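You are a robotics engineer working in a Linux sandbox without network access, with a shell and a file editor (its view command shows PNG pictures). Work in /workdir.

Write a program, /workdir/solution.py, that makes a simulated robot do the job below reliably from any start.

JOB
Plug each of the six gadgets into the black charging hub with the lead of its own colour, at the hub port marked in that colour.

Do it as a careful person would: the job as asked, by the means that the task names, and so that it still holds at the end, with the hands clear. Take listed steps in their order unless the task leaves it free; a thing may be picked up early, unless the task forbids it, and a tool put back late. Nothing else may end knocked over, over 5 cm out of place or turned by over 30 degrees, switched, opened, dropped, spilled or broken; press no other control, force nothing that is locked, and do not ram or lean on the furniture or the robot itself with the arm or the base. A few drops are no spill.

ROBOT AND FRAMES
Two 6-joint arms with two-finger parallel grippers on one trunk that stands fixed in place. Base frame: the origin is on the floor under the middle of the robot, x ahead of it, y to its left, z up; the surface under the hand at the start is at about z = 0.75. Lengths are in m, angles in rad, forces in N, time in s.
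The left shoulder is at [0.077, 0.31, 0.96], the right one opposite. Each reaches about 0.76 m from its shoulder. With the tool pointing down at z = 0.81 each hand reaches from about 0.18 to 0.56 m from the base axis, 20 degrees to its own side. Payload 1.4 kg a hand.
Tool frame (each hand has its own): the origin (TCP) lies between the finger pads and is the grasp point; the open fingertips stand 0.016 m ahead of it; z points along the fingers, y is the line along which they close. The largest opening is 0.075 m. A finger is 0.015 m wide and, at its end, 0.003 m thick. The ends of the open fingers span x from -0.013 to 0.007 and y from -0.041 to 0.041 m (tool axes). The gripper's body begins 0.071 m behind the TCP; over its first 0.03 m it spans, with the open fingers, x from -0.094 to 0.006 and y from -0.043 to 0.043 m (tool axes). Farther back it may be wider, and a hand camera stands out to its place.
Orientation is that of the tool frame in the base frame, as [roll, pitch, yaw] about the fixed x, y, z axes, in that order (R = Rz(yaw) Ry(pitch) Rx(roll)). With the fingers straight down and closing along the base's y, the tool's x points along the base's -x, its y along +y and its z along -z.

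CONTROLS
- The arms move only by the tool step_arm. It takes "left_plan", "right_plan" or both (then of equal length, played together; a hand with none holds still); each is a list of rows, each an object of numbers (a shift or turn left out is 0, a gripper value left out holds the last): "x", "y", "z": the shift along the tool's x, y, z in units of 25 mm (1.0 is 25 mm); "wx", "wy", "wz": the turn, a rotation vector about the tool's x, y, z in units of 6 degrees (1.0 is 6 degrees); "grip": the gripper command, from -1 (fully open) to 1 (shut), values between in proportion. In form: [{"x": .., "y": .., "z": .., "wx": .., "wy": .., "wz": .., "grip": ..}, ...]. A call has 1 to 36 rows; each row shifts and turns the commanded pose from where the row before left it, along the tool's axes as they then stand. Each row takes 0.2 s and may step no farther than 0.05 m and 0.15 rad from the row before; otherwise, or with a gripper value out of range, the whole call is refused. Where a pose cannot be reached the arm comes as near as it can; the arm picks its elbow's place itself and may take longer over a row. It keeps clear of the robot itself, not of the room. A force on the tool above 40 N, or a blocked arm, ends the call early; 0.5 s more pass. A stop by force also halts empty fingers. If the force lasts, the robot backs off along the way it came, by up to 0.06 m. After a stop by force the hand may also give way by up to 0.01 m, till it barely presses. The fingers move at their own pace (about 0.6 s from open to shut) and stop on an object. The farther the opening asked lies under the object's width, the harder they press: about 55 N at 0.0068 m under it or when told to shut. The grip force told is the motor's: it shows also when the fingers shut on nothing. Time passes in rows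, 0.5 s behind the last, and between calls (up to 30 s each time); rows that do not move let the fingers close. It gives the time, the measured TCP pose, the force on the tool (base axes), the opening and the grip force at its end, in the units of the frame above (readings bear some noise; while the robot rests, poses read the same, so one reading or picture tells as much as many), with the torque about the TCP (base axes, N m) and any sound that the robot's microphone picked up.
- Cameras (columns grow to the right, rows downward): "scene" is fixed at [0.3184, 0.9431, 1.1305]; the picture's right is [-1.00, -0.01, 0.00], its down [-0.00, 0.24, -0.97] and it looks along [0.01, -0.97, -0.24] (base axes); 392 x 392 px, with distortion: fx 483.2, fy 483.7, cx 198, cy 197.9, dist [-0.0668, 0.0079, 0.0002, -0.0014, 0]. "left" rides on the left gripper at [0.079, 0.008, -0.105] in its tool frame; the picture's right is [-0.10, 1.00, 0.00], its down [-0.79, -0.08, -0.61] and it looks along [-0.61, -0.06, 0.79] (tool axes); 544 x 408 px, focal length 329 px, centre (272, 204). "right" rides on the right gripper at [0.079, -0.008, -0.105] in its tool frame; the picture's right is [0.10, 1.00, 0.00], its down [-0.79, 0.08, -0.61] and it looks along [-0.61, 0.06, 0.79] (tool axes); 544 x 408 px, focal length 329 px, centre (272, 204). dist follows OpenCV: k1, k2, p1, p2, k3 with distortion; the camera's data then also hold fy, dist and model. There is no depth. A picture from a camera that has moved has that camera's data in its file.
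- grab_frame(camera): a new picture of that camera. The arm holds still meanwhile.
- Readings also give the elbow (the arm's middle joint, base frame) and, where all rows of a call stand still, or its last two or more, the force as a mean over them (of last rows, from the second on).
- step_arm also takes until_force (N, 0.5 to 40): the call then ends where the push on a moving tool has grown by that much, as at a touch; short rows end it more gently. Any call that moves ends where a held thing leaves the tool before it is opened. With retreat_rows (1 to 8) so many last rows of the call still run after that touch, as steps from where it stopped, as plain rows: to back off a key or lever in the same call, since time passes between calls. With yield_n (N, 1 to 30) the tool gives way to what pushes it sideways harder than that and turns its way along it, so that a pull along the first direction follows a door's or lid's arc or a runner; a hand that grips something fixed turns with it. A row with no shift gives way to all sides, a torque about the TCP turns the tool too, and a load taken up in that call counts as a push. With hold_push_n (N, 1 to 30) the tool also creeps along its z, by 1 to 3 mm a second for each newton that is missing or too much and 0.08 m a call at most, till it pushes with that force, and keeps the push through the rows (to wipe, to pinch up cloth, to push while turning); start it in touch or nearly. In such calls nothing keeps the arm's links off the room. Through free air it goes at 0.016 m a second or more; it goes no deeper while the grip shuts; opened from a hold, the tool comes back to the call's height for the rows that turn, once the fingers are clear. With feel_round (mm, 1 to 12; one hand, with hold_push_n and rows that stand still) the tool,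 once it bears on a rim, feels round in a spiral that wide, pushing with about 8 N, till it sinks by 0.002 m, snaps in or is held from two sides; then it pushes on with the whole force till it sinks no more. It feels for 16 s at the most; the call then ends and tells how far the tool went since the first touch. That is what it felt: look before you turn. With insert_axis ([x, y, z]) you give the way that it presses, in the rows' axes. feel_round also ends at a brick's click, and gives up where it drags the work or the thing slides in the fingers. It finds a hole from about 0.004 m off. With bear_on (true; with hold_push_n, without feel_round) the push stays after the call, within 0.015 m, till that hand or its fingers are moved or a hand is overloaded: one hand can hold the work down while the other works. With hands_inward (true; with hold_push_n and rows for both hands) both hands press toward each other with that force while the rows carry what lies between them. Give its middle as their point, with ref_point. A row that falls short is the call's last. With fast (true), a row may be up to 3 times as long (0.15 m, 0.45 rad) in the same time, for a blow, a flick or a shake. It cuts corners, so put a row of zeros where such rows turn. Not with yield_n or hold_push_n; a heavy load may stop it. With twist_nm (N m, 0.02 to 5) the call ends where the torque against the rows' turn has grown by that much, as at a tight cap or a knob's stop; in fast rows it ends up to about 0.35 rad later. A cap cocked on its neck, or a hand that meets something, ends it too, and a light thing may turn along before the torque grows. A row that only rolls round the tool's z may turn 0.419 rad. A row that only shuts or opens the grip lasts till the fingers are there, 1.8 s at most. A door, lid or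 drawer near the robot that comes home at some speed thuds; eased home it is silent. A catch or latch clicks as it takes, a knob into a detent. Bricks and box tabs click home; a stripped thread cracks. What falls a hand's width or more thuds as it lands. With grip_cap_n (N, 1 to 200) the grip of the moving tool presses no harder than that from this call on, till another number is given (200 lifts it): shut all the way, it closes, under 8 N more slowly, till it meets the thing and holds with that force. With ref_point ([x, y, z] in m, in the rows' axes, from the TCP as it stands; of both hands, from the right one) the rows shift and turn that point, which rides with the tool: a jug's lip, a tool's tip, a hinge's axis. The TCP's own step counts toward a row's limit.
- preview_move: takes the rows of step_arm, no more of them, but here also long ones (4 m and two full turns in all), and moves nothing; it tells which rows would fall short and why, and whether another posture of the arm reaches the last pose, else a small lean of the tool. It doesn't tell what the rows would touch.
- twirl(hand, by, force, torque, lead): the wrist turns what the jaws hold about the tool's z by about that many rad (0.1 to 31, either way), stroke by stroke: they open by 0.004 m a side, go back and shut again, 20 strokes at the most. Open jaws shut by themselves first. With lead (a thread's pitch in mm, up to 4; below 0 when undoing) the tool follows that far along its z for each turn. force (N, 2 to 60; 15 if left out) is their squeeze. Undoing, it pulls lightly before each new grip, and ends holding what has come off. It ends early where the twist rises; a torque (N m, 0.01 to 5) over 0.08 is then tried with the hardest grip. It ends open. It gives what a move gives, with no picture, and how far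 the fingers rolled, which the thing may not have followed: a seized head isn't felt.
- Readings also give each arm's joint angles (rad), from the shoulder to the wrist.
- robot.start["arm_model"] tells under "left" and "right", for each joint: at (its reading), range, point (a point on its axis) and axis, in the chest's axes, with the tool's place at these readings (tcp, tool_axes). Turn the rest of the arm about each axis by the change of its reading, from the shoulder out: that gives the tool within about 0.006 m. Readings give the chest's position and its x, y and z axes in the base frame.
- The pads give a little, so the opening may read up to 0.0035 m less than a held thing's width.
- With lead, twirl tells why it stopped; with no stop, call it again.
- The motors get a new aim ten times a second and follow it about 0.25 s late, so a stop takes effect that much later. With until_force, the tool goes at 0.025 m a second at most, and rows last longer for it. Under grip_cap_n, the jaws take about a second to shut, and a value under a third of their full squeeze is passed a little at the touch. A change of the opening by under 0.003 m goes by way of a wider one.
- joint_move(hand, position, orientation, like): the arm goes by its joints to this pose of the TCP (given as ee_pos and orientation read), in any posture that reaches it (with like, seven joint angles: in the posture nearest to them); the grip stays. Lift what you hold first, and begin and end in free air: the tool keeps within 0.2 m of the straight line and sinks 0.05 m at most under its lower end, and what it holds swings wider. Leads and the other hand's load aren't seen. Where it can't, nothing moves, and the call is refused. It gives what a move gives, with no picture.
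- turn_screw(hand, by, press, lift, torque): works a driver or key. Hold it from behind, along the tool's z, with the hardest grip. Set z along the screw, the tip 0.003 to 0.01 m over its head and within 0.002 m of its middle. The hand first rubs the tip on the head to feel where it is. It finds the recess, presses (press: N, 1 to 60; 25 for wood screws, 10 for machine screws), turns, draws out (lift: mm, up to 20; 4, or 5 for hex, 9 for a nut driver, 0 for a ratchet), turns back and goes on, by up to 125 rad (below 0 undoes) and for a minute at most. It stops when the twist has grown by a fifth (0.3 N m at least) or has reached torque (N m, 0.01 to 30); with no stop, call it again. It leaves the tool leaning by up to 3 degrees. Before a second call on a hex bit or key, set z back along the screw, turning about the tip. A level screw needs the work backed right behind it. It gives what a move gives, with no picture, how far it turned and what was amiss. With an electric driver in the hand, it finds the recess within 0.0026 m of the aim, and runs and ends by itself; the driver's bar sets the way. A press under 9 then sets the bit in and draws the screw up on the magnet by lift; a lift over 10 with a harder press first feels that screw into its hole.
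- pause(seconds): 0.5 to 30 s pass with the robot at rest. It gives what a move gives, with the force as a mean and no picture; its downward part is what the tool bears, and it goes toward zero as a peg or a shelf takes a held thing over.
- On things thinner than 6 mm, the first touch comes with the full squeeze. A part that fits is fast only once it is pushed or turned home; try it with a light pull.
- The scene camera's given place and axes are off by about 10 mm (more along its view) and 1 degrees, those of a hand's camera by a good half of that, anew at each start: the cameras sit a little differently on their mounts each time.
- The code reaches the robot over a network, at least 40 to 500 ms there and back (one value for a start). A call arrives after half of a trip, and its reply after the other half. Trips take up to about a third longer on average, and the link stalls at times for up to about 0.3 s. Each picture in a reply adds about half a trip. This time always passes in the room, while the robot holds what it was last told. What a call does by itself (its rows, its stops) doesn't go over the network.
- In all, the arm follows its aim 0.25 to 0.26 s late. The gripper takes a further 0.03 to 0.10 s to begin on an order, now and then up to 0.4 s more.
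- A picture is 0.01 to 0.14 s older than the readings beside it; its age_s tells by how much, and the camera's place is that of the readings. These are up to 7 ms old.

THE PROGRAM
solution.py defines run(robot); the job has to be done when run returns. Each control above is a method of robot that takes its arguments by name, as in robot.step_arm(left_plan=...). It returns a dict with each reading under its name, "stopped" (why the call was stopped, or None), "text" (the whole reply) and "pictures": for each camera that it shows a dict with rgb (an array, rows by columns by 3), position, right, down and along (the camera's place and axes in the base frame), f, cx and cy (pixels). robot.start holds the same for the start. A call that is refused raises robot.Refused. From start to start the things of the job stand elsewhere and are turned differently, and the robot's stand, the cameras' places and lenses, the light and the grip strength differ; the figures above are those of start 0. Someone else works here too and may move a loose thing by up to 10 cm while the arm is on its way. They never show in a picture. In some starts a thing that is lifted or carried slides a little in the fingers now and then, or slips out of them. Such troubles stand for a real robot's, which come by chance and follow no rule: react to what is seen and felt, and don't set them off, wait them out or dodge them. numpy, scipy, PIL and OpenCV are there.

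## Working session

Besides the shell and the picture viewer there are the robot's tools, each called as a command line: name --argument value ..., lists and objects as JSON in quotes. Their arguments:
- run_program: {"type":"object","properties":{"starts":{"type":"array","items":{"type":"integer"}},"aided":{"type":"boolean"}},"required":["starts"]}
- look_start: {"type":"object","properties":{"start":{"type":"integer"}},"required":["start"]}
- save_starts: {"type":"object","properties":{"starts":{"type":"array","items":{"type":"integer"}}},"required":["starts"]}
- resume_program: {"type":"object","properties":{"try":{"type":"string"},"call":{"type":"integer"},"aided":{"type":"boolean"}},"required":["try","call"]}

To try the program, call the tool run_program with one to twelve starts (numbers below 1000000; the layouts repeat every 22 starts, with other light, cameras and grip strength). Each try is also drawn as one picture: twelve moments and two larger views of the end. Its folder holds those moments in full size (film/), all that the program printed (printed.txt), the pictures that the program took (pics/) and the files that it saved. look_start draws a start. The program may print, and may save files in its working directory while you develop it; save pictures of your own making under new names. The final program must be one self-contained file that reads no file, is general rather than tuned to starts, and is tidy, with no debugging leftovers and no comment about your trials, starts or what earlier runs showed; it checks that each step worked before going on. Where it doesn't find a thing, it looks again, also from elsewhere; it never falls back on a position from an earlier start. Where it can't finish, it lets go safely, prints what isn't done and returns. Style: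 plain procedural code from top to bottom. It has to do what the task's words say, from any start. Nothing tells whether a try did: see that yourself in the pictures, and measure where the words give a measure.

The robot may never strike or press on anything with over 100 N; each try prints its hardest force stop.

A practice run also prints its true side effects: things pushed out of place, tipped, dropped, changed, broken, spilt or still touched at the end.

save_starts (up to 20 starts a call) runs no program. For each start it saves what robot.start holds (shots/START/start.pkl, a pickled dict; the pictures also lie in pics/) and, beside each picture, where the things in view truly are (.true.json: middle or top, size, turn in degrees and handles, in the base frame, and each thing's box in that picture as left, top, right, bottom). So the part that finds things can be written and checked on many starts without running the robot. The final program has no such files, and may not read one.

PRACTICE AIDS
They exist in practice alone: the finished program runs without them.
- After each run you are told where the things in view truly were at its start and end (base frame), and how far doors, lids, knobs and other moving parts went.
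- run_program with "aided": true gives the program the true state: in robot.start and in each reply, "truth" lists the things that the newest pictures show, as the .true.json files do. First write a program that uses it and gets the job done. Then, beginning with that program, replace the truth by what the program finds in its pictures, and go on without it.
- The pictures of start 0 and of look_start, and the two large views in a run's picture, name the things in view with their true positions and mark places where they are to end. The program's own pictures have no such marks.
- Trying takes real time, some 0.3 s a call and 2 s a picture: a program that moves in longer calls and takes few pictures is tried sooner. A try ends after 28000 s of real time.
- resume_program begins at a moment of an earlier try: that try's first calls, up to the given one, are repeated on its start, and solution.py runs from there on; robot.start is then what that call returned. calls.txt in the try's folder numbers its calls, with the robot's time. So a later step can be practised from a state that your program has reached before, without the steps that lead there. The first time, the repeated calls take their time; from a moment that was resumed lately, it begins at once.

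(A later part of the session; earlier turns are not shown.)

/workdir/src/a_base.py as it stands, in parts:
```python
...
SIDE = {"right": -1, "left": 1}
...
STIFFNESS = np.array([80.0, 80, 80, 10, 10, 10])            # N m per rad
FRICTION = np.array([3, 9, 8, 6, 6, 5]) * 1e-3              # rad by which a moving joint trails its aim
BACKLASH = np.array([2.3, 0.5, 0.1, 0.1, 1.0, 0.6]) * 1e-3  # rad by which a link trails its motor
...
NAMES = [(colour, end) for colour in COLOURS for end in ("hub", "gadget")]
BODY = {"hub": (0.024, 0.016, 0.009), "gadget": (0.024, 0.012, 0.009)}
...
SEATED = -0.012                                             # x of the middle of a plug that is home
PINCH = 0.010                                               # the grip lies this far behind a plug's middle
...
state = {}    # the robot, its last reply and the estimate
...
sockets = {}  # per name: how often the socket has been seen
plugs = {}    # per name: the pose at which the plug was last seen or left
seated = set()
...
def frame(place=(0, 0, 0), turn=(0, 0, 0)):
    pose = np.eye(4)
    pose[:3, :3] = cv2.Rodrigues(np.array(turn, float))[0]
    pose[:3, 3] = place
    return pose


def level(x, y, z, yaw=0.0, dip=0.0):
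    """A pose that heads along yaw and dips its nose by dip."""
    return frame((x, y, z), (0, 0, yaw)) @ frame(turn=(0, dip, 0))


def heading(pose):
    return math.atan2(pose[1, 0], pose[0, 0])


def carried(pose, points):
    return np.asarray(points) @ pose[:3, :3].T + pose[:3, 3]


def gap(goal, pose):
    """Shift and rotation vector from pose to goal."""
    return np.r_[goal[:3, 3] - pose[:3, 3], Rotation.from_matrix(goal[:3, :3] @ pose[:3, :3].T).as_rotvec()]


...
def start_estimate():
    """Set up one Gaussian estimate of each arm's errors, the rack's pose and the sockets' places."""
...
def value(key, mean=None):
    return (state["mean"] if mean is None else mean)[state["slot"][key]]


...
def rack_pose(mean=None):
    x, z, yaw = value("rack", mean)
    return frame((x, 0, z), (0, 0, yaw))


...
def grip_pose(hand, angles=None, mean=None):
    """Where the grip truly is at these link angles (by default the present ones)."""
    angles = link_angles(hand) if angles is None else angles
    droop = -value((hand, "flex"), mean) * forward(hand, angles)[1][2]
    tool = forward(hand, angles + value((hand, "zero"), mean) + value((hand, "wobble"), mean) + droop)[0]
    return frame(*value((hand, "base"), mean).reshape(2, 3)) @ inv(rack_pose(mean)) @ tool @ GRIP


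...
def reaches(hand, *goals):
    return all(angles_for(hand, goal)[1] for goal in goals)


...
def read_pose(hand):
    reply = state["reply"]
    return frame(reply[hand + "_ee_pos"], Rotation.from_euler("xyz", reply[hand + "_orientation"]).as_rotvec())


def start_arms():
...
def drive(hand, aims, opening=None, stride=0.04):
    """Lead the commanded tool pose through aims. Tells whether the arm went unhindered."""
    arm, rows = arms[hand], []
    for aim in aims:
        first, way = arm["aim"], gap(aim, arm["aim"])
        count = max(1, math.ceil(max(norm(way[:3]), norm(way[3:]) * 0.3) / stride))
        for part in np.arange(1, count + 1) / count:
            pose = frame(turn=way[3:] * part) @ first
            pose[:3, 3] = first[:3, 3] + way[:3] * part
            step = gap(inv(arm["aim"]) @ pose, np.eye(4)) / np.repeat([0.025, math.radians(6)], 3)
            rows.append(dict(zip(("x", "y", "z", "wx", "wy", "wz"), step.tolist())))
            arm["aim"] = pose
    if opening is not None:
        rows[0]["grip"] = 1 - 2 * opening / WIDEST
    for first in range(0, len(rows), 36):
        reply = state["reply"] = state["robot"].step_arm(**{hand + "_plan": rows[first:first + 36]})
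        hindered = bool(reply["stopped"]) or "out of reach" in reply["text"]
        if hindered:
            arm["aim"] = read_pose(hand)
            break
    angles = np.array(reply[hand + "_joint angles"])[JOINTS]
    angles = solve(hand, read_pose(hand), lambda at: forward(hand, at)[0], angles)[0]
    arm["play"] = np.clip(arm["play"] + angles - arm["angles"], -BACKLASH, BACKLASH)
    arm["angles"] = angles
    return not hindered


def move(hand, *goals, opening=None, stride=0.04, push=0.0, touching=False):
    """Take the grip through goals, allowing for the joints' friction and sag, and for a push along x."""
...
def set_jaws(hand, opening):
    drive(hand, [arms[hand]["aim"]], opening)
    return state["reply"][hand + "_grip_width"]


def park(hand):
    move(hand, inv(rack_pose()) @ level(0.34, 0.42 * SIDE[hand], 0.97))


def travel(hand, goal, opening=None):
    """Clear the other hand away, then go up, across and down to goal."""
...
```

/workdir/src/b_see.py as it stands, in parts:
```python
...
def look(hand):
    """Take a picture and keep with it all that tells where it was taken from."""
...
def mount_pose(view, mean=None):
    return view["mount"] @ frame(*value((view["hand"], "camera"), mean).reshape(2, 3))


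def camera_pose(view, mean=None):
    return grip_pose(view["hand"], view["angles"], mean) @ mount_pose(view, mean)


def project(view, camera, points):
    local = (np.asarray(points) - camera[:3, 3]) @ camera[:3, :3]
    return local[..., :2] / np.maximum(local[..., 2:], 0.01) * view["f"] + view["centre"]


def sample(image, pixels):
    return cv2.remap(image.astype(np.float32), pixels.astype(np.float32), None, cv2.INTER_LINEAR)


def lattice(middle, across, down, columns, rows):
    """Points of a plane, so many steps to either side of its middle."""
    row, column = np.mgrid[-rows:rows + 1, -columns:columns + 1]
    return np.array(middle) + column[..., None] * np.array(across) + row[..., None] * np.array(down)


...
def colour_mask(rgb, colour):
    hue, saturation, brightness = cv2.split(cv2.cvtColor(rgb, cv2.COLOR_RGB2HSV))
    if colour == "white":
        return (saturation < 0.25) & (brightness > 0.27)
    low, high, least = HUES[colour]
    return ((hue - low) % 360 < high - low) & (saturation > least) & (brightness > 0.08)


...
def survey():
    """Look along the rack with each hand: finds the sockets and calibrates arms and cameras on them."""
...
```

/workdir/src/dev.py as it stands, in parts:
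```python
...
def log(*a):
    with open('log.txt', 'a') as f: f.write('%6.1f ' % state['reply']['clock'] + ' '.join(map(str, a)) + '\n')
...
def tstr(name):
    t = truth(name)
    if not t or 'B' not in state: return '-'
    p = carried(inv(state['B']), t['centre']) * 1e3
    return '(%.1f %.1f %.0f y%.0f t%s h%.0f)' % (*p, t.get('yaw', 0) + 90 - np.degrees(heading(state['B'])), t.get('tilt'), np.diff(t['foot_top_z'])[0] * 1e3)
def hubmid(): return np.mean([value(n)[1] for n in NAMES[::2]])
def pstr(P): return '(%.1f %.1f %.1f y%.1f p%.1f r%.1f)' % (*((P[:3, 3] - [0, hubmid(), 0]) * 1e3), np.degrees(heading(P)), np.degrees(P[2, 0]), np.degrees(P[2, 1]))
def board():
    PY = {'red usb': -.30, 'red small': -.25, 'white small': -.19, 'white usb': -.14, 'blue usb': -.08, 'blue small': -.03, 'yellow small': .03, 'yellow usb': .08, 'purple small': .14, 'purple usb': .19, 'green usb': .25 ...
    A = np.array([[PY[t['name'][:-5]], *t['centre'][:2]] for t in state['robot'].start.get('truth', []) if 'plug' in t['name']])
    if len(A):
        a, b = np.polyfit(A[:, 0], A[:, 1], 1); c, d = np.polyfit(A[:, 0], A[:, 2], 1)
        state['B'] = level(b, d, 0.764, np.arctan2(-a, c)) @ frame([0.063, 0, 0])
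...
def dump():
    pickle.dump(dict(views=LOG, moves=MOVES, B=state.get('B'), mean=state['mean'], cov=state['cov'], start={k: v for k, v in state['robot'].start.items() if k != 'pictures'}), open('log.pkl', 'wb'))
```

```bash
cd /workdir/src && python3 - <<'EOF'
s=open('a_base.py').read()
s=s.replace('''        count = max(1, math.ceil(max(norm(way[:3]), norm(way[3:]) * 0.3) / stride))
        for part in np.arange(1, count + 1) / count:
''','''        length = max(norm(way[:3]), norm(way[3:]) * 0.3, 1e-6)
        parts = list(np.linspace(0, 1, math.ceil(length / stride) + 1))
        while aim is aims[-1] and (1 - parts[-2]) * length > 0.0025:  # ease out, or the arm swings past
            parts.insert(-1, 1 - 0.35 * (1 - parts[-2]))
        for part in parts[1:]:
''').replace("np.array([3, 9, 8, 6, 6, 5]) * 1e-3 ","np.array([3, 8, 8, 6, 5, 4]) * 1e-3 ")
open('a_base.py','w').write(s)
EOF
cat > c_plug.py <<'EOF'
# ---------------------------------------------------------------- finding plugs

@functools.lru_cache(None)
def plug_shape(end):
    """Corner points of a plug's convex parts: rounded body, sleeve and the first bit of its lead."""
    corners = np.array(list(itertools.product((-1, 1), repeat=3)))
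    body = np.vstack([corners * (np.array(BODY[end]) / 2 - 0.001 * (1 - axis)) for axis in np.eye(3)])
    rings = [[(x, radius * math.cos(turn), radius * math.sin(turn)) for turn in np.arange(10) * math.pi / 5]
             for x, radius in ((-0.012, 0.0033), (-0.021, 0.0023), (-0.021, 0.0017), (-0.034, 0.0017))]
    return body, np.vstack(rings[:2]), np.vstack(rings[2:])


def outline_scorer(view, camera, mask, near):
    """A function that counts the pixels on the mask less those off it within a shape's outline."""
    middle = project(view, camera, near)
    half = round(2 * view["f"] * 0.045 / norm(near - camera[:3, 3]))
    votes = sample(mask * 2.0 - 1, lattice(middle, (0.5, 0), (0, 0.5), half, half))

    def score(pose, parts):
        outline = np.zeros(votes.shape, np.float32)
        for part in parts:
            points = ((project(view, camera, carried(pose, part)) - middle) * 2 + half) * 16
            cv2.fillConvexPoly(outline, cv2.convexHull(points.round().astype(np.int32)), 1, shift=4)
        return float(np.vdot(outline, votes)) / 4, float(outline.sum()) / 4

    return score


def climb(merit):
    """The three numbers, of about unit size, with the highest merit."""
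    best, top = np.zeros(3), merit(np.zeros(3))
    steps = np.array([step for step in itertools.product((0, 1, -1), repeat=3) if 0 < np.abs(step).sum() < 3])
    for size in (1, 0.4, 0.15):
        for _ in range(12):
            merits = [merit(best + size * step) for step in steps]
            if max(merits) <= top:
                break
            best, top = best + size * steps[np.argmax(merits)], max(merits)
    return best


def loose_plugs(view, colour):
    """The plugs of one colour that lie in front of the rack in this picture, as {name: pose}."""
    camera, mask = camera_pose(view), colour_mask(view["rgb"], colour)
    ground = lattice((-0.2, camera[1, 3], 0.0045), (0.001, 0, 0), (0, 0.001, 0), 185, 300)
    width = cv2.distanceTransform((sample(mask, project(view, camera, ground)) > 0.5).astype(np.uint8), cv2.DIST_L2, 5)
    cores, count = ndimage.label((width > 5) & (norm(ground - camera[:3, 3], axis=2) < 2.6 * camera[2, 3]))
    fits = []
    for number in range(1, count + 1):
        if (cores == number).sum() > 900:
            continue
        x, y, _ = middle = ground[cores == number].mean(0)
        score, tries = outline_scorer(view, camera, mask, middle), []
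        for end, roll in itertools.product(BODY, (0, math.pi / 2)):
            def pose_at(change, yaw):
                return level(x + 0.002 * change[0], y + 0.002 * change[1], BODY[end][1 if roll else 2] / 2,
                             yaw + 0.15 * change[2]) @ frame(turn=(roll, 0, 0))

            yaw = max(np.arange(24) * math.pi / 12, key=lambda yaw: score(pose_at(np.zeros(3), yaw), plug_shape(end)))
            for yaw in (yaw, yaw + math.pi):
                pose = pose_at(climb(lambda change: score(pose_at(change, yaw), plug_shape(end))[0]), yaw)
                tries.append((*score(pose, plug_shape(end)), end, pose))
        votes, area, end, pose = max(tries, key=lambda attempt: attempt[0])
        fits.append((votes / max(area, 1), end, pose))
    view["fits"] = fits
    return {(colour, end): pose for fit, end, pose in sorted(fits, key=lambda each: each[0]) if fit > 0.6}


def find(hand, name):
    """Look for a plug where it was last. Tells whether it was seen."""
    x, y = plugs[name][:2, 3]
    travel(hand, level(x - 0.045, y, 0.075, 0, 0.1), opening=BODY[name[1]][1] + 0.012)
    seen = loose_plugs(look_and_correct(hand), name[0])
    plugs.update({each: pose for each, pose in seen.items() if each not in seated})
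    return name in seen


def held_pose(view, name, guess):
    """The pose of a plug in the grip, from its outline between the fingers; None if it isn't there."""
    score = outline_scorer(view, mount_pose(view), colour_mask(view["rgb"], name[0]), guess[:3, 3])
    parts = plug_shape(name[1])[:2]

    def pose_at(change):
        return frame((0.0015 * change[0], 0, 0.001 * change[1])) @ guess @ frame(turn=(0, 0.03 * change[2], 0))

    pose = pose_at(climb(lambda change: score(pose_at(change), parts)[0] - 30 * math.sqrt(1 + change @ change)))
    votes, area = score(pose, parts)
    view["fits"] = [(votes / area, name[1], pose)]
    return pose if votes > 0.4 * area else None


EOF
cat > d_act.py <<'EOF'
# ---------------------------------------------------------------- handling plugs

def grasp_poses(plug):
    """The grip's poses above a lying plug and round it, with the fingertips on the board."""
    return [level(*plug[:2, 3], z, heading(plug)) @ frame((-PINCH, 0, 0)) for z in (0.022, -0.003)]


def holds(hand, name):
    return abs(state["reply"][hand + "_grip_width"] - BODY[name[1]][1] + 0.001) < 0.0015


def let_go(hand):
    set_jaws(hand, state["reply"][hand + "_grip_width"] + 0.009)
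    move(hand, frame((0, 0, 0.025)) @ grip_pose(hand) @ frame((-0.006, 0, 0)), stride=0.015)


def pick(hand, name):
    """Take a plug from the board. Gives its pose in the grip, or None."""
    travel(hand, grasp_poses(plugs[name])[0])
    plug = loose_plugs(look_and_correct(hand), name[0]).get(name)
    if plug is None:
        return None
    plugs[name] = plug
    above, around = grasp_poses(plug)
    move(hand, frame((0, 0, -0.01)) @ above, around, stride=0.012, touching=True)
    set_jaws(hand, 0)
    state["grasp"] = inv(grip_pose(hand)) @ plug
    guess = frame(((inv(grip_pose(hand)) @ plug)[0, 3], 0, BODY[name[1]][2] / 2))
    if not holds(hand, name):
        return let_go(hand)
    move(hand, above, stride=0.015)
    return held_pose(look(hand), name, guess)


def put_down(hand, name, held, spot):
    goal = spot @ inv(held)
    travel(hand, frame((0, 0, 0.015)) @ goal)
    move(hand, frame((0, 0, -0.001)) @ goal, stride=0.012, touching=True)
    let_go(hand)
    plugs[name] = spot


def insert(hand, name, held):
    """Bring a held plug to its socket and push it home. Tells whether it snapped in."""
    def before(distance, aside=(0, 0)):
        return frame(value(name) + (SEATED - distance, *aside)) @ inv(held)

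    def offset():
        return (grip_pose(hand) @ held)[:3, 3] - value(name) - (SEATED, 0, 0)

    mate = plugs[name[0], "hub" if name[1] == "gadget" else "gadget"]
    travel(hand, before(0.035, (math.copysign(0.022, mate[1, 3] - value(name)[1]), 0.035)))
    look_and_correct(hand)
    move(hand, before(0.038, (0, 0.025)), before(0.038))
    held = held_pose(look_and_correct(hand), name, held)
    if held is None:
        return False
    for aside in 0.0015 * np.array([(0, 0), (0, 1), (0, -1), (1, 0), (-1, 0), (0, 2), (0, -2)]):
        for _ in range(3):
            move(hand, before(0.021, aside), stride=0.01)
            move(hand, before(0.0105, aside), stride=0.005)
            log("   near", offset() * 1e3, tstr(name))
            if norm(offset()[1:] - aside) < 0.0008:
                break
        move(hand, before(0.001, aside), stride=0.004, push=2, touching=True)
        log("   touch", offset() * 1e3, tstr(name), state["reply"][hand + "_contact_force"])
        if offset()[0] > -0.0055:
            for push in (6, 10, 12, 14):
                free = move(hand, before(-0.002, offset()[1:] if push == 6 else aside), stride=0.012, push=push, touching=True)
                log("   push", push, offset() * 1e3, tstr(name), state["reply"][hand + "_contact_force"])
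                snapped = "snap" in state["reply"]["text"]
                if snapped or not free:
                    break
            drive(hand, [frame(-0.004 * rack_pose()[:3, 0]) @ read_pose(hand)])
            log("   relax", offset() * 1e3, tstr(name), state["reply"][hand + "_contact_force"])
            if snapped:
                let_go(hand)
                seated.add(name)
                plugs[name] = frame(value(name) + (SEATED, 0, 0))
                return True
        move(hand, before(0.03, aside), stride=0.015)
    return False


EOF
cat > dev2.py <<'EOF'
def draw(view, camera, tag):
    im = (np.clip(view['rgb'][:, :, ::-1] * 1.3, 0, 1) * 255).astype(np.uint8)
    big = cv2.resize(im, None, fx=2, fy=2)
    for fit, end, pose in view['fits']:
        for part in plug_shape(end):
            pts = (project(view, camera, carried(pose, part)) * 2 + 0.5) * 16
            cv2.polylines(big, [cv2.convexHull(pts.round().astype(np.int32))], True, (255, 255, 0), 1, cv2.LINE_AA, 4)
    cv2.imwrite('d%03d_%s.jpg' % (view['n'], tag), big[::-1, ::-1])
_loose = loose_plugs
def loose_plugs(view, colour):
    r = _loose(view, colour)
    log(' see', view['n'], colour, *['%s %.2f %s true %s' % (e[0], f, pstr(p), tstr((colour, e))) for f, e, p in view['fits']])
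    draw(view, camera_pose(view), colour); return r
_held = held_pose
def held_pose(view, name, guess):
    r = _held(view, name, guess); f, e, p = view['fits'][0]
    log(' held', view['n'], '%.2f' % f, 'w', state['reply'][view['hand'] + '_grip_width'], 'guess', guess[[0, 2], 3] * 1e3, 'fit', p[[0, 2], 3] * 1e3, 'pitch %.1f' % np.degrees(p[2, 0]), 'grasp', state['grasp'][:3, 3] * 1e3, pstr(grip_pose(view['hand']) @ p), 'true', tstr(name))
    draw(view, mount_pose(view), 'held'); return r
_lac = look_and_correct
def look_and_correct(hand):
    a = grip_pose(hand); v = _lac(hand); d = gap(grip_pose(hand), a)[:3] * 1e3
    if norm(d) > 0.8: log('  innov', v['n'], len(v['empty']), d)
    return v
N = {c[0].upper() + ('u' if e == 'hub' else 's'): (c, e) for c, e in NAMES}
EOF
cat > t_run.py <<'EOF'
def run(robot):
    state['robot'] = robot; start_arms(); start_estimate(); board()
    try:
        survey(); m=hubmid(); log(list(sockets.values()))
        for k,y in zip('Ru Rs Ws Wu Bu Bs Ys Yu Ps Pu Gu Gs'.split(),[-.30,-.25,-.19,-.14,-.08,-.03,.03,.08,.14,.19,.25,.30]): plugs[N[k]]=level(-0.063,y+m,0.0045)
        for step in 'Ps0 Pu55 Gu110 Gs! Bs220 Bu180 Bs! Bu262 Rs-35 Ru-90 Rs! Ru187 Ws! Wu! Ps! Pu! Ys! Yu! Gu! Ru! Bu!'.split():
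            name=N[step[:2]]; state['tag']=step
            dest=frame(value(name)+(-0.02,0,0)) if '!' in step else level(-0.10,float(step[2:])/1e3+m,0.0045)
            hs=[h for h in SIDE if reaches(h,frame((-0.01,0,0.06))@plugs[name],frame((-0.01,0,0.05))@dest)]
            log('==',step,hs,'call',state['calls'])
            if not hs: break
            hand=max(hs,key=lambda h:SIDE[h]*(plugs[name][1,3]+dest[1,3]))
            held=None
            for k in range(2):
                if find(hand,name): held=pick(hand,name)
                if held is not None: break
                log('  pick failed',state['reply'][hand+'_grip_width'])
            if held is None: break
            if '!' in step:
                if not insert(hand,name,held): break
            else: put_down(hand,name,held,dest)
            log('  done',tstr(name))
        park(hand)
    finally: dump()
EOF
cd /workdir; cat > mk.sh <<'EOF'
cd /workdir; cat src/a_base.py src/b_see.py src/c_plug.py src/d_act.py src/dev.py src/dev2.py src/t_run.py > solution.py; python3 -c "import solution"
EOF
sh mk.sh
```

```text
(no output)
```

run_program --starts '[0,5,18]' --aided true

```text
start 0: the program ran to its end; ended at 329 s after 203 calls; force stops 0; side effects: cb blue lead b is still touched; cb blue lead a does not stay where it was left; picture: runs/016_start0/film.png
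truly, at the start (base frame, m): blue lead middle [0.338, -0.072, 0.766]; blue usb plug middle [0.452, -0.096, 0.768], turned -89.0 degrees; blue small plug middle [0.452, -0.046, 0.768], turned -89.0 degrees; red lead middle [0.34, -0.293, 0.766]; red usb plug middle [0.454, -0.316, 0.768], turned -89.0 degrees; red small plug middle [0.453, -0.266, 0.768], turned -89.0 degrees; green lead middle [0.335, 0.257, 0.766]; green usb plug middle [0.449, 0.234, 0.768], turned -89.0 degrees; green small plug middle [0.449, 0.284, 0.768], turned -89.0 degrees; yellow lead middle [0.337, 0.037, 0.766]; yellow usb plug middle [0.451, 0.064, 0.768], turned -89.0 degrees; yellow small plug middle [0.45, 0.014, 0.768], turned -89.0 degrees; purple lead middle [0.335, 0.147, 0.766]; purple usb plug middle [0.45, 0.174, 0.768], turned -89.0 degrees; purple small plug middle [0.45, 0.124, 0.768], turned -89.0 degrees; white lead middle [0.339, -0.183, 0.766]
truly, at the end (base frame, m): blue lead middle [0.296, 0.349, 0.85]; blue usb plug middle [0.393, 0.214, 0.772], turned -142.0 degrees; blue small plug middle [0.338, 0.424, 0.976], turned -89.0 degrees; red lead middle [0.34, -0.293, 0.766]; red usb plug middle [0.454, -0.316, 0.768], turned -89.0 degrees; red small plug middle [0.453, -0.266, 0.768], turned -89.0 degrees; green lead middle [0.368, 0.16, 0.772]; green usb plug middle [0.42, 0.081, 0.768], turned -109.0 degrees; green small plug middle [0.499, 0.135, 0.801], turned -90.0 degrees; yellow lead middle [0.337, 0.037, 0.766]; yellow usb plug middle [0.451, 0.063, 0.768], turned -90.0 degrees; yellow small plug middle [0.45, 0.014, 0.768], turned -89.0 degrees; purple lead middle [0.304, 0.037, 0.768]; purple usb plug middle [0.415, 0.038, 0.768], turned -101.0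 degrees; purple small plug middle [0.414, -0.015, 0.769], turned -113.0 degrees; white lead middle [0.339, -0.183, 0.766]

start 5: the program ran to its end; ended at 362 s after 245 calls; force stops 0; side effects: none; picture: runs/016_start5/film.png
truly, at the start (base frame, m): blue lead middle [0.293, -0.071, 0.766]; blue usb plug middle [0.407, -0.096, 0.768], turned -90.0 degrees; blue small plug middle [0.408, -0.046, 0.768], turned -90.0 degrees; red lead middle [0.293, -0.291, 0.766]; red usb plug middle [0.408, -0.315, 0.768], turned -90.0 degrees; red small plug middle [0.407, -0.266, 0.768], turned -90.0 degrees; green lead middle [0.293, 0.259, 0.766]; green usb plug middle [0.407, 0.234, 0.768], turned -90.0 degrees; green small plug middle [0.407, 0.284, 0.768], turned -90.0 degrees; yellow lead middle [0.293, 0.039, 0.766]; yellow usb plug middle [0.407, 0.064, 0.768], turned -90.0 degrees; yellow small plug middle [0.406, 0.014, 0.768], turned -90.0 degrees; purple lead middle [0.293, 0.149, 0.766]; purple usb plug middle [0.407, 0.174, 0.768], turned -90.0 degrees; purple small plug middle [0.407, 0.124, 0.768], turned -90.0 degrees; white lead middle [0.293, -0.181, 0.766]
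truly, at the end (base frame, m): blue lead middle [0.324, 0.306, 0.773]; blue usb plug middle [0.384, 0.233, 0.768], turned -106.0 degrees; blue small plug middle [0.456, 0.284, 0.801], turned -90.0 degrees; red lead middle [0.322, 0.229, 0.776]; red usb plug middle [0.385, 0.162, 0.769], turned -102.0 degrees; red small plug middle [0.455, 0.21, 0.801], turned -90.0 degrees; green lead middle [0.328, 0.156, 0.772]; green usb plug middle [0.384, 0.083, 0.768], turned -105.0 degrees; green small plug middle [0.458, 0.135, 0.801], turned -90.0 degrees; yellow lead middle [0.293, 0.039, 0.766]; yellow usb plug middle [0.407, 0.064, 0.768], turned -90.0 degrees; yellow small plug middle [0.406, 0.014, 0.768], turned -90.0 degrees; purple lead middle [0.259, 0.039, 0.768]; purple usb plug middle [0.37, 0.043, 0.768], turned -101.0 degrees; purple small plug middle [0.37, -0.012, 0.769], turned -113.0 degrees; white lead middle [0.293, -0.179, 0.766]

start 18: the program ran to its end; ended at 230 s after 135 calls; force stops 0; side effects: cb green lead b is still touched; picture: runs/016_start18/film.png
truly, at the start (base frame, m): blue lead middle [0.291, -0.058, 0.766]; blue usb plug middle [0.406, -0.082, 0.768], turned -90.0 degrees; blue small plug middle [0.406, -0.032, 0.768], turned -90.0 degrees; red lead middle [0.293, -0.278, 0.766]; red usb plug middle [0.407, -0.302, 0.768], turned -90.0 degrees; red small plug middle [0.406, -0.252, 0.768], turned -90.0 degrees; green lead middle [0.289, 0.272, 0.766]; green usb plug middle [0.403, 0.248, 0.768], turned -90.0 degrees; green small plug middle [0.403, 0.298, 0.768], turned -90.0 degrees; yellow lead middle [0.29, 0.052, 0.766]; yellow usb plug middle [0.405, 0.078, 0.768], turned -90.0 degrees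; yellow small plug middle [0.404, 0.028, 0.768], turned -90.0 degrees; purple lead middle [0.289, 0.162, 0.766]; purple usb plug middle [0.404, 0.188, 0.768], turned -90.0 degrees; purple small plug middle [0.404, 0.138, 0.768], turned -90.0 degrees; white lead middle [0.292, -0.168, 0.766]
truly, at the end (base frame, m): blue lead middle [0.291, -0.058, 0.766]; blue usb plug middle [0.406, -0.082, 0.768], turned -90.0 degrees; blue small plug middle [0.406, -0.032, 0.768], turned -90.0 degrees; red lead middle [0.293, -0.278, 0.766]; red usb plug middle [0.407, -0.302, 0.768], turned -90.0 degrees; red small plug middle [0.406, -0.252, 0.768], turned -90.0 degrees; green lead middle [0.264, 0.409, 0.855]; green usb plug middle [0.308, 0.284, 0.773], turned -152.0 degrees; green small plug middle [0.352, 0.42, 0.978], turned -90.0 degrees; yellow lead middle [0.29, 0.052, 0.766]; yellow usb plug middle [0.405, 0.078, 0.768], turned -90.0 degrees; yellow small plug middle [0.404, 0.028, 0.768], turned -90.0 degrees; purple lead middle [0.253, 0.052, 0.768]; purple usb plug middle [0.363, 0.056, 0.768], turned -99.0 degrees; purple small plug middle [0.365, 0.001, 0.769], turned -113.0 degrees; white lead middle [0.292, -0.168, 0.766]
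```

```bash
cd /workdir; wc runs/016*/log.txt; head -c 9000 runs/016_start0/log.txt
```

```text
   86  1388  7283 runs/016_start0/log.txt
   43   704  3677 runs/016_start18/log.txt
  108  1862  9551 runs/016_start5/log.txt
  237  3954 20511 total
  80.1 [9, 10, 16, 13, 11, 14, 9, 12, 6, 12, 9, 7]
  80.1 == Ps0 ['right', 'left'] call 46
  84.0  see 22 purple g 0.97 (-60.1 139.7 4.5 y0.0 p0.0 r0.0) true (-63.1 140.0 4 y1 t90 h9) h 0.93 (-59.5 190.6 4.5 y0.0 p0.0 r0.0) true (-62.7 190.0 4 y1 t90 h9)
  86.8   innov 23 4 [ 0.5  1.7 -0.2]
  86.8  see 23 purple g 0.95 (-58.9 139.2 4.5 y0.0 p0.0 r0.0) true (-63.1 140.0 4 y1 t90 h9) h 0.93 (-58.6 191.2 4.5 y0.0 p0.0 r0.0) true (-62.7 190.0 4 y1 t90 h9)
  92.2  held 24 0.81 w 0.0112 guess [8.8 4.5] fit [6.6 3.3] pitch -1.0 grasp [ 8.8 -0.6  0.5] (-61.5 139.4 26.4 y-0.0 p-1.0 r0.3) true (-63.2 137.0 23 y-0 t89 h9)
 100.1   done (-100.3 -0.7 4 y-12 t90 h9)
 100.1 == Pu55 ['left'] call 58
 102.8   innov 25 4 [-0.4 -1.6  0.3]
 102.8  see 25 purple h 0.94 (-60.3 185.5 4.5 y21.4 p0.0 r0.0) true (-63.8 186.0 4 y21 t90 h9)
 105.7  see 26 purple h 0.91 (-59.2 188.4 4.5 y21.4 p0.0 r0.0) true (-63.8 186.0 4 y21 t90 h9)
 110.8  held 27 0.90 w 0.0147 guess [11.7  4.5] fit [10.2  1.9] pitch -1.4 grasp [11.7 -0.2  0.5] (-57.9 188.0 25.5 y21.4 p-1.4 r-0.0) true (-61.8 186.0 24 y22 t90 h10)
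 118.6   done (-99.8 54.3 4 y-10 t90 h9)
 118.6 == Gu110 ['left'] call 70
 121.5  see 28 green h 0.91 (-60.0 249.5 4.5 y0.0 p0.0 r0.0) true (-63.2 250.0 4 y1 t90 h9) g 0.88 (-59.7 300.4 4.5 y0.0 p0.0 r0.0) true (-62.8 300.0 4 y1 t90 h9)
 124.3   innov 29 1 [-0.1  0.8 -0.4]
 124.3  see 29 green h 0.91 (-59.0 249.5 4.5 y0.0 p0.0 r0.0) true (-63.2 250.0 4 y1 t90 h9) g 0.89 (-59.0 301.1 4.5 y0.0 p0.0 r0.0) true (-62.8 300.0 4 y1 t90 h9)
 129.6  held 30 0.88 w 0.0147 guess [9.1 4.5] fit [9.1 0.9] pitch -2.6 grasp [9.1 0.1 0.8] (-58.4 248.1 24.3 y-0.0 p-2.6 r-0.2) true (-63.2 248.0 24 y1 t89 h10)
 137.4   done (-101.4 108.3 4 y-18 t90 h9)
 137.4 == Gs! ['left'] call 82
 140.2   innov 31 3 [ 0.2 -0.7  0.3]
 140.2  see 31 green g 0.93 (-60.3 295.2 4.5 y21.4 p0.0 r0.0) true (-63.9 296.0 4 y22 t90 h9)
 143.1   innov 32 1 [-0.5 -0.3 -0.5]
 143.1  see 32 green g 0.90 (-59.9 297.0 4.5 y21.4 p0.0 r0.0) true (-63.9 296.0 4 y22 t90 h9)
 148.2  held 33 0.79 w 0.0112 guess [7.6 4.5] fit [7.  2.5] pitch -2.0 grasp [7.6 1.5 0.6] (-59.7 295.3 26.0 y21.6 p-1.8 r-0.2) true (-62.9 295.0 24 y22 t90 h9)
 151.3   innov 34 5 [0.6 0.8 0.4]
 153.4  held 35 0.83 w 0.0112 guess [7.  2.5] fit [8.3 1.6] pitch -1.3 grasp [7.6 1.5 0.6] (-50.3 148.5 35.0 y-0.2 p0.6 r-0.0) true (-54.1 148.9 34 y1 t91 h10)
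 156.8    near [-9.5  0.5  0.9] (-26.0 150.7 39 y-0 t91 h10)
 159.6    near [-10.8   0.4   0.1] (-27.0 149.7 38 y1 t91 h10)
 161.8    touch [-2.4  0.4 -0.8] (-20.0 149.7 37 y-0 t90 h9) [-2.0, 0.4, 1.0]
 163.7    push 6 [ 1.3  1.  -0.6] (-17.0 149.6 37 y-0 t90 h10) [-7.0, -0.1, -0.8]
 165.4    push 10 [3.1 1.4 0. ] (-16.0 149.6 37 y1 t90 h10) [-9.1, 1.1, -0.7]
 167.4        ['stopped in row 4 (left hand): the arm was blocked; the commanded pose is now the measured one']
 167.4    push 12 [ 0.6  1.8 -1.7] (-16.0 149.6 37 y1 t90 h10) [0.1, -1.2, 2.2]
 168.5    relax [ 0.8  1.5 -1.5] (-16.0 149.6 37 y1 t91 h10) [0.7, -0.3, 0.8]
 172.6    near [-9.1 -0.2  2.6] (-26.0 149.7 41 y1 t91 h10)
 175.4    near [-9.1 -0.5  2.5] (-26.1 148.7 41 y1 t91 h10)
 178.2    near [-10.9  -0.3   3.2] (-27.0 149.7 41 y1 t91 h10)
 180.3    touch [-0.   0.2 -0.6] (-17.0 149.6 37 y-0 t91 h9) [-1.7, 0.1, -1.2]
 182.1    push 6 [ 1.6  0.7 -0.5] (-17.0 149.6 37 y-0 t90 h10) [-6.4, 0.6, 1.7]
 184.0    push 10 [3.  0.6 1.2] (-17.0 149.6 38 y1 t90 h9) [-7.0, -0.2, -2.3]
 185.3    push 12 [ 4.   1.7 -0.3] (-16.0 149.6 37 y-0 t91 h10) [-11.0, 1.4, -1.4]
 187.3        ['heard: snap', 'stopped in row 4 (left hand): the arm was blocked; the commanded pose is now the measured one']
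 187.3    push 14 [3.  1.7 0.5] (-14.0 149.6 39 y-0 t91 h10) [0.4, 0.7, -0.9]
 188.4    relax [ 2.4  2.1 -1.5] (-14.0 150.6 37 y1 t91 h10) [2.1, -1.0, 0.3]
 191.1   done (-14.0 150.6 37 y1 t91 h10)
 191.1 == Bs220 ['left'] call 118
 193.6  see 36 blue h 0.89 (-59.9 -81.2 4.5 y0.0 p0.0 r0.0) true (-62.9 -80.0 4 y1 t90 h9) g 0.93 (-59.8 -30.3 4.5 y0.0 p0.0 r0.0) true (-62.5 -30.0 4 y1 t90 h9)
 196.4  see 37 blue h 0.95 (-58.7 -82.3 4.5 y0.0 p0.0 r0.0) true (-62.9 -80.0 4 y1 t90 h9) g 0.95 (-59.8 -30.4 4.5 y0.0 p0.0 r0.0) true (-62.5 -30.0 4 y1 t90 h9)
 201.7  held 38 0.91 w 0.0112 guess [8.1 4.5] fit [5.8 2.9] pitch -2.1 grasp [8.1 0.7 1.3] (-61.9 -31.4 26.1 y-0.1 p-2.0 r0.0) true (-62.5 -31.0 24 y-0 t90 h9)
 210.4   done (-101.5 221.3 5 y35 t86 h12)
 210.4 == Bu180 ['right', 'left'] call 130
 213.7  see 39 blue h 0.91 (-63.5 -63.9 4.5 y-47.1 p0.0 r0.0) true (-66.8 -64.0 4 y-47 t90 h9) h 0.92 (-63.7 -63.8 4.5 y-47.1 p0.0 r0.0) true (-66.8 -64.0 4 y-47 t90 h9)
 217.6  see 40 blue h 0.94 (-64.5 -66.5 4.5 y-47.1 p0.0 r0.0) true (-66.8 -64.0 4 y-47 t90 h9)
 222.7  held 41 0.88 w 0.0147 guess [6.1 4.5] fit [2.3 3. ] pitch -3.9 grasp [ 6.1 -2.2  0.7] (-67.3 -61.9 26.4 y-47.2 p-3.8 r-0.0) true (-67.8 -64.0 24 y-47 t89 h9)
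 230.9   done (-99.8 182.3 8 y28 t85 h15)
 230.9 == Bs! ['left'] call 142
 233.1   innov 42 6 [-0.6 -0.8 -0.4]
 233.1  see 42 blue h 0.95 (-91.9 180.3 4.5 y31.3 p0.0 r0.0) true (-99.8 182.3 8 y28 t85 h15) g 0.94 (-100.9 220.5 4.5 y26.6 p0.0 r0.0) true (-104.5 220.3 5 y27 t89 h10)
 236.3  see 43 blue h 0.96 (-89.6 183.6 4.5 y30.0 p0.0 r0.0) true (-99.8 182.3 8 y28 t85 h15) g 0.93 (-99.4 223.4 4.5 y25.3 p0.0 r0.0) true (-104.5 220.3 5 y27 t89 h10)
 241.6  held 44 0.88 w 0.0112 guess [10.6  4.5] fit [8.5 1.6] pitch -2.1 grasp [10.6  0.3 -0.2] (-99.3 222.1 25.7 y25.4 p-2.1 r-0.2) true (-102.5 220.3 24 y27 t90 h10)
 246.6  held 46 0.93 w 0.0112 guess [8.5 1.6] fit [ 1.1 10.5] pitch 13.8 grasp [10.6  0.3 -0.2] (-58.6 297.4 45.8 y0.2 p15.8 r-0.2) true (-55.8 297.0 37 y1 t92 h11)
 251.4    near [-10.8  -1.2   2.6] (-21.8 299.7 31 y1 t76 h19)
 254.3    near [-10.5   0.9   2.6] (-21.8 301.7 31 y1 t76 h19)
 257.1    near [-13.7   0.3   2.7] (-24.8 299.7 31 y1 t75 h20)
 259.5    touch [-8.5  0.2  3.5] (-20.8 299.7 32 y1 t74 h20) [-4.8, -0.1, 2.2]
 264.3    near [-15.   -0.4   1.5] (-25.8 299.7 30 y1 t75 h20)
 266.6    touch [-13.3   0.2   2.6] (-25.8 299.7 30 y1 t73 h21) [-2.1, 0.3, 2.2]
 271.3    near [-15.4  -0.1  -2.7] (-25.8 299.7 26 y1 t75 h20)
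 274.1    near [-10.1   0.    2.5] (-20.8 299.7 31 y1 t76 h19)
 277.0    near [-13.4  -0.    2.3] (-24.8 299.7 31 y1 t75 h20)
 279.3    touch [-8.5  0.1  2.9] (-20.8 299.7 32 y1 t74 h20) [-4.6, -0.4, 3.7]
 284.0    near [-15.1   1.2  -1.9] (-25.8 301.7 26 y1 t75 h20)
 286.8    near [-14.3   1.5   2.1] (-24.8 301.7 31 y1 t76 h19)
 289.7    near [-9.9  0.6  2.4] (-20.8 300.7 31 y1 t76 h19)
 292.0    touch [-8.4  1.2  3.3] (-20.8 300.7 32 y1 t74 h20) [-6.4, -0.1, 3.1]
 296.7    near [-15.2  -1.6  -1.8] (-25.8 297.7 27 y-0 t75 h20)
 299.5    near [-13.3  -2.1   2.5] (-24.8 297.7 31 y1 t75 h20)
 302.3    near [-13.8  -1.9   2.3] (-24.8 297.7 31 y1 t75 h20)
 304.6    touch [-7.9 -1.3  3.6] (-20.8 297.7 32 y-0 t74 h20) [-3.6, -0.6, 4.9]
 309.2    near [-10.    0.6   2.8] (-20.8 300.7 31 y1 t76 h19)
 311.5    touch [-8.5  1.3  3.6] (-20.8 300.7 32 y1 t74 h20) [-3.8, -0.9, 0.4]
 316.2    near [-15.2  -0.3  -4.2] (-25.8 300.7 24 y1 t75 h20)
 319.0    near [-15.2   0.4  -4.2] (-25.8 300.7 24 y1 t75 h20)
 321.8    near [-15.    0.4  -4.4] (-25.8 299.7 24 y1 t75 h20)
 324.2    touch [-13.5   0.5  -4.4] (-25.8 299.7 24 y1 t73 h21) [-3.4, 0.3, 0.5]
```

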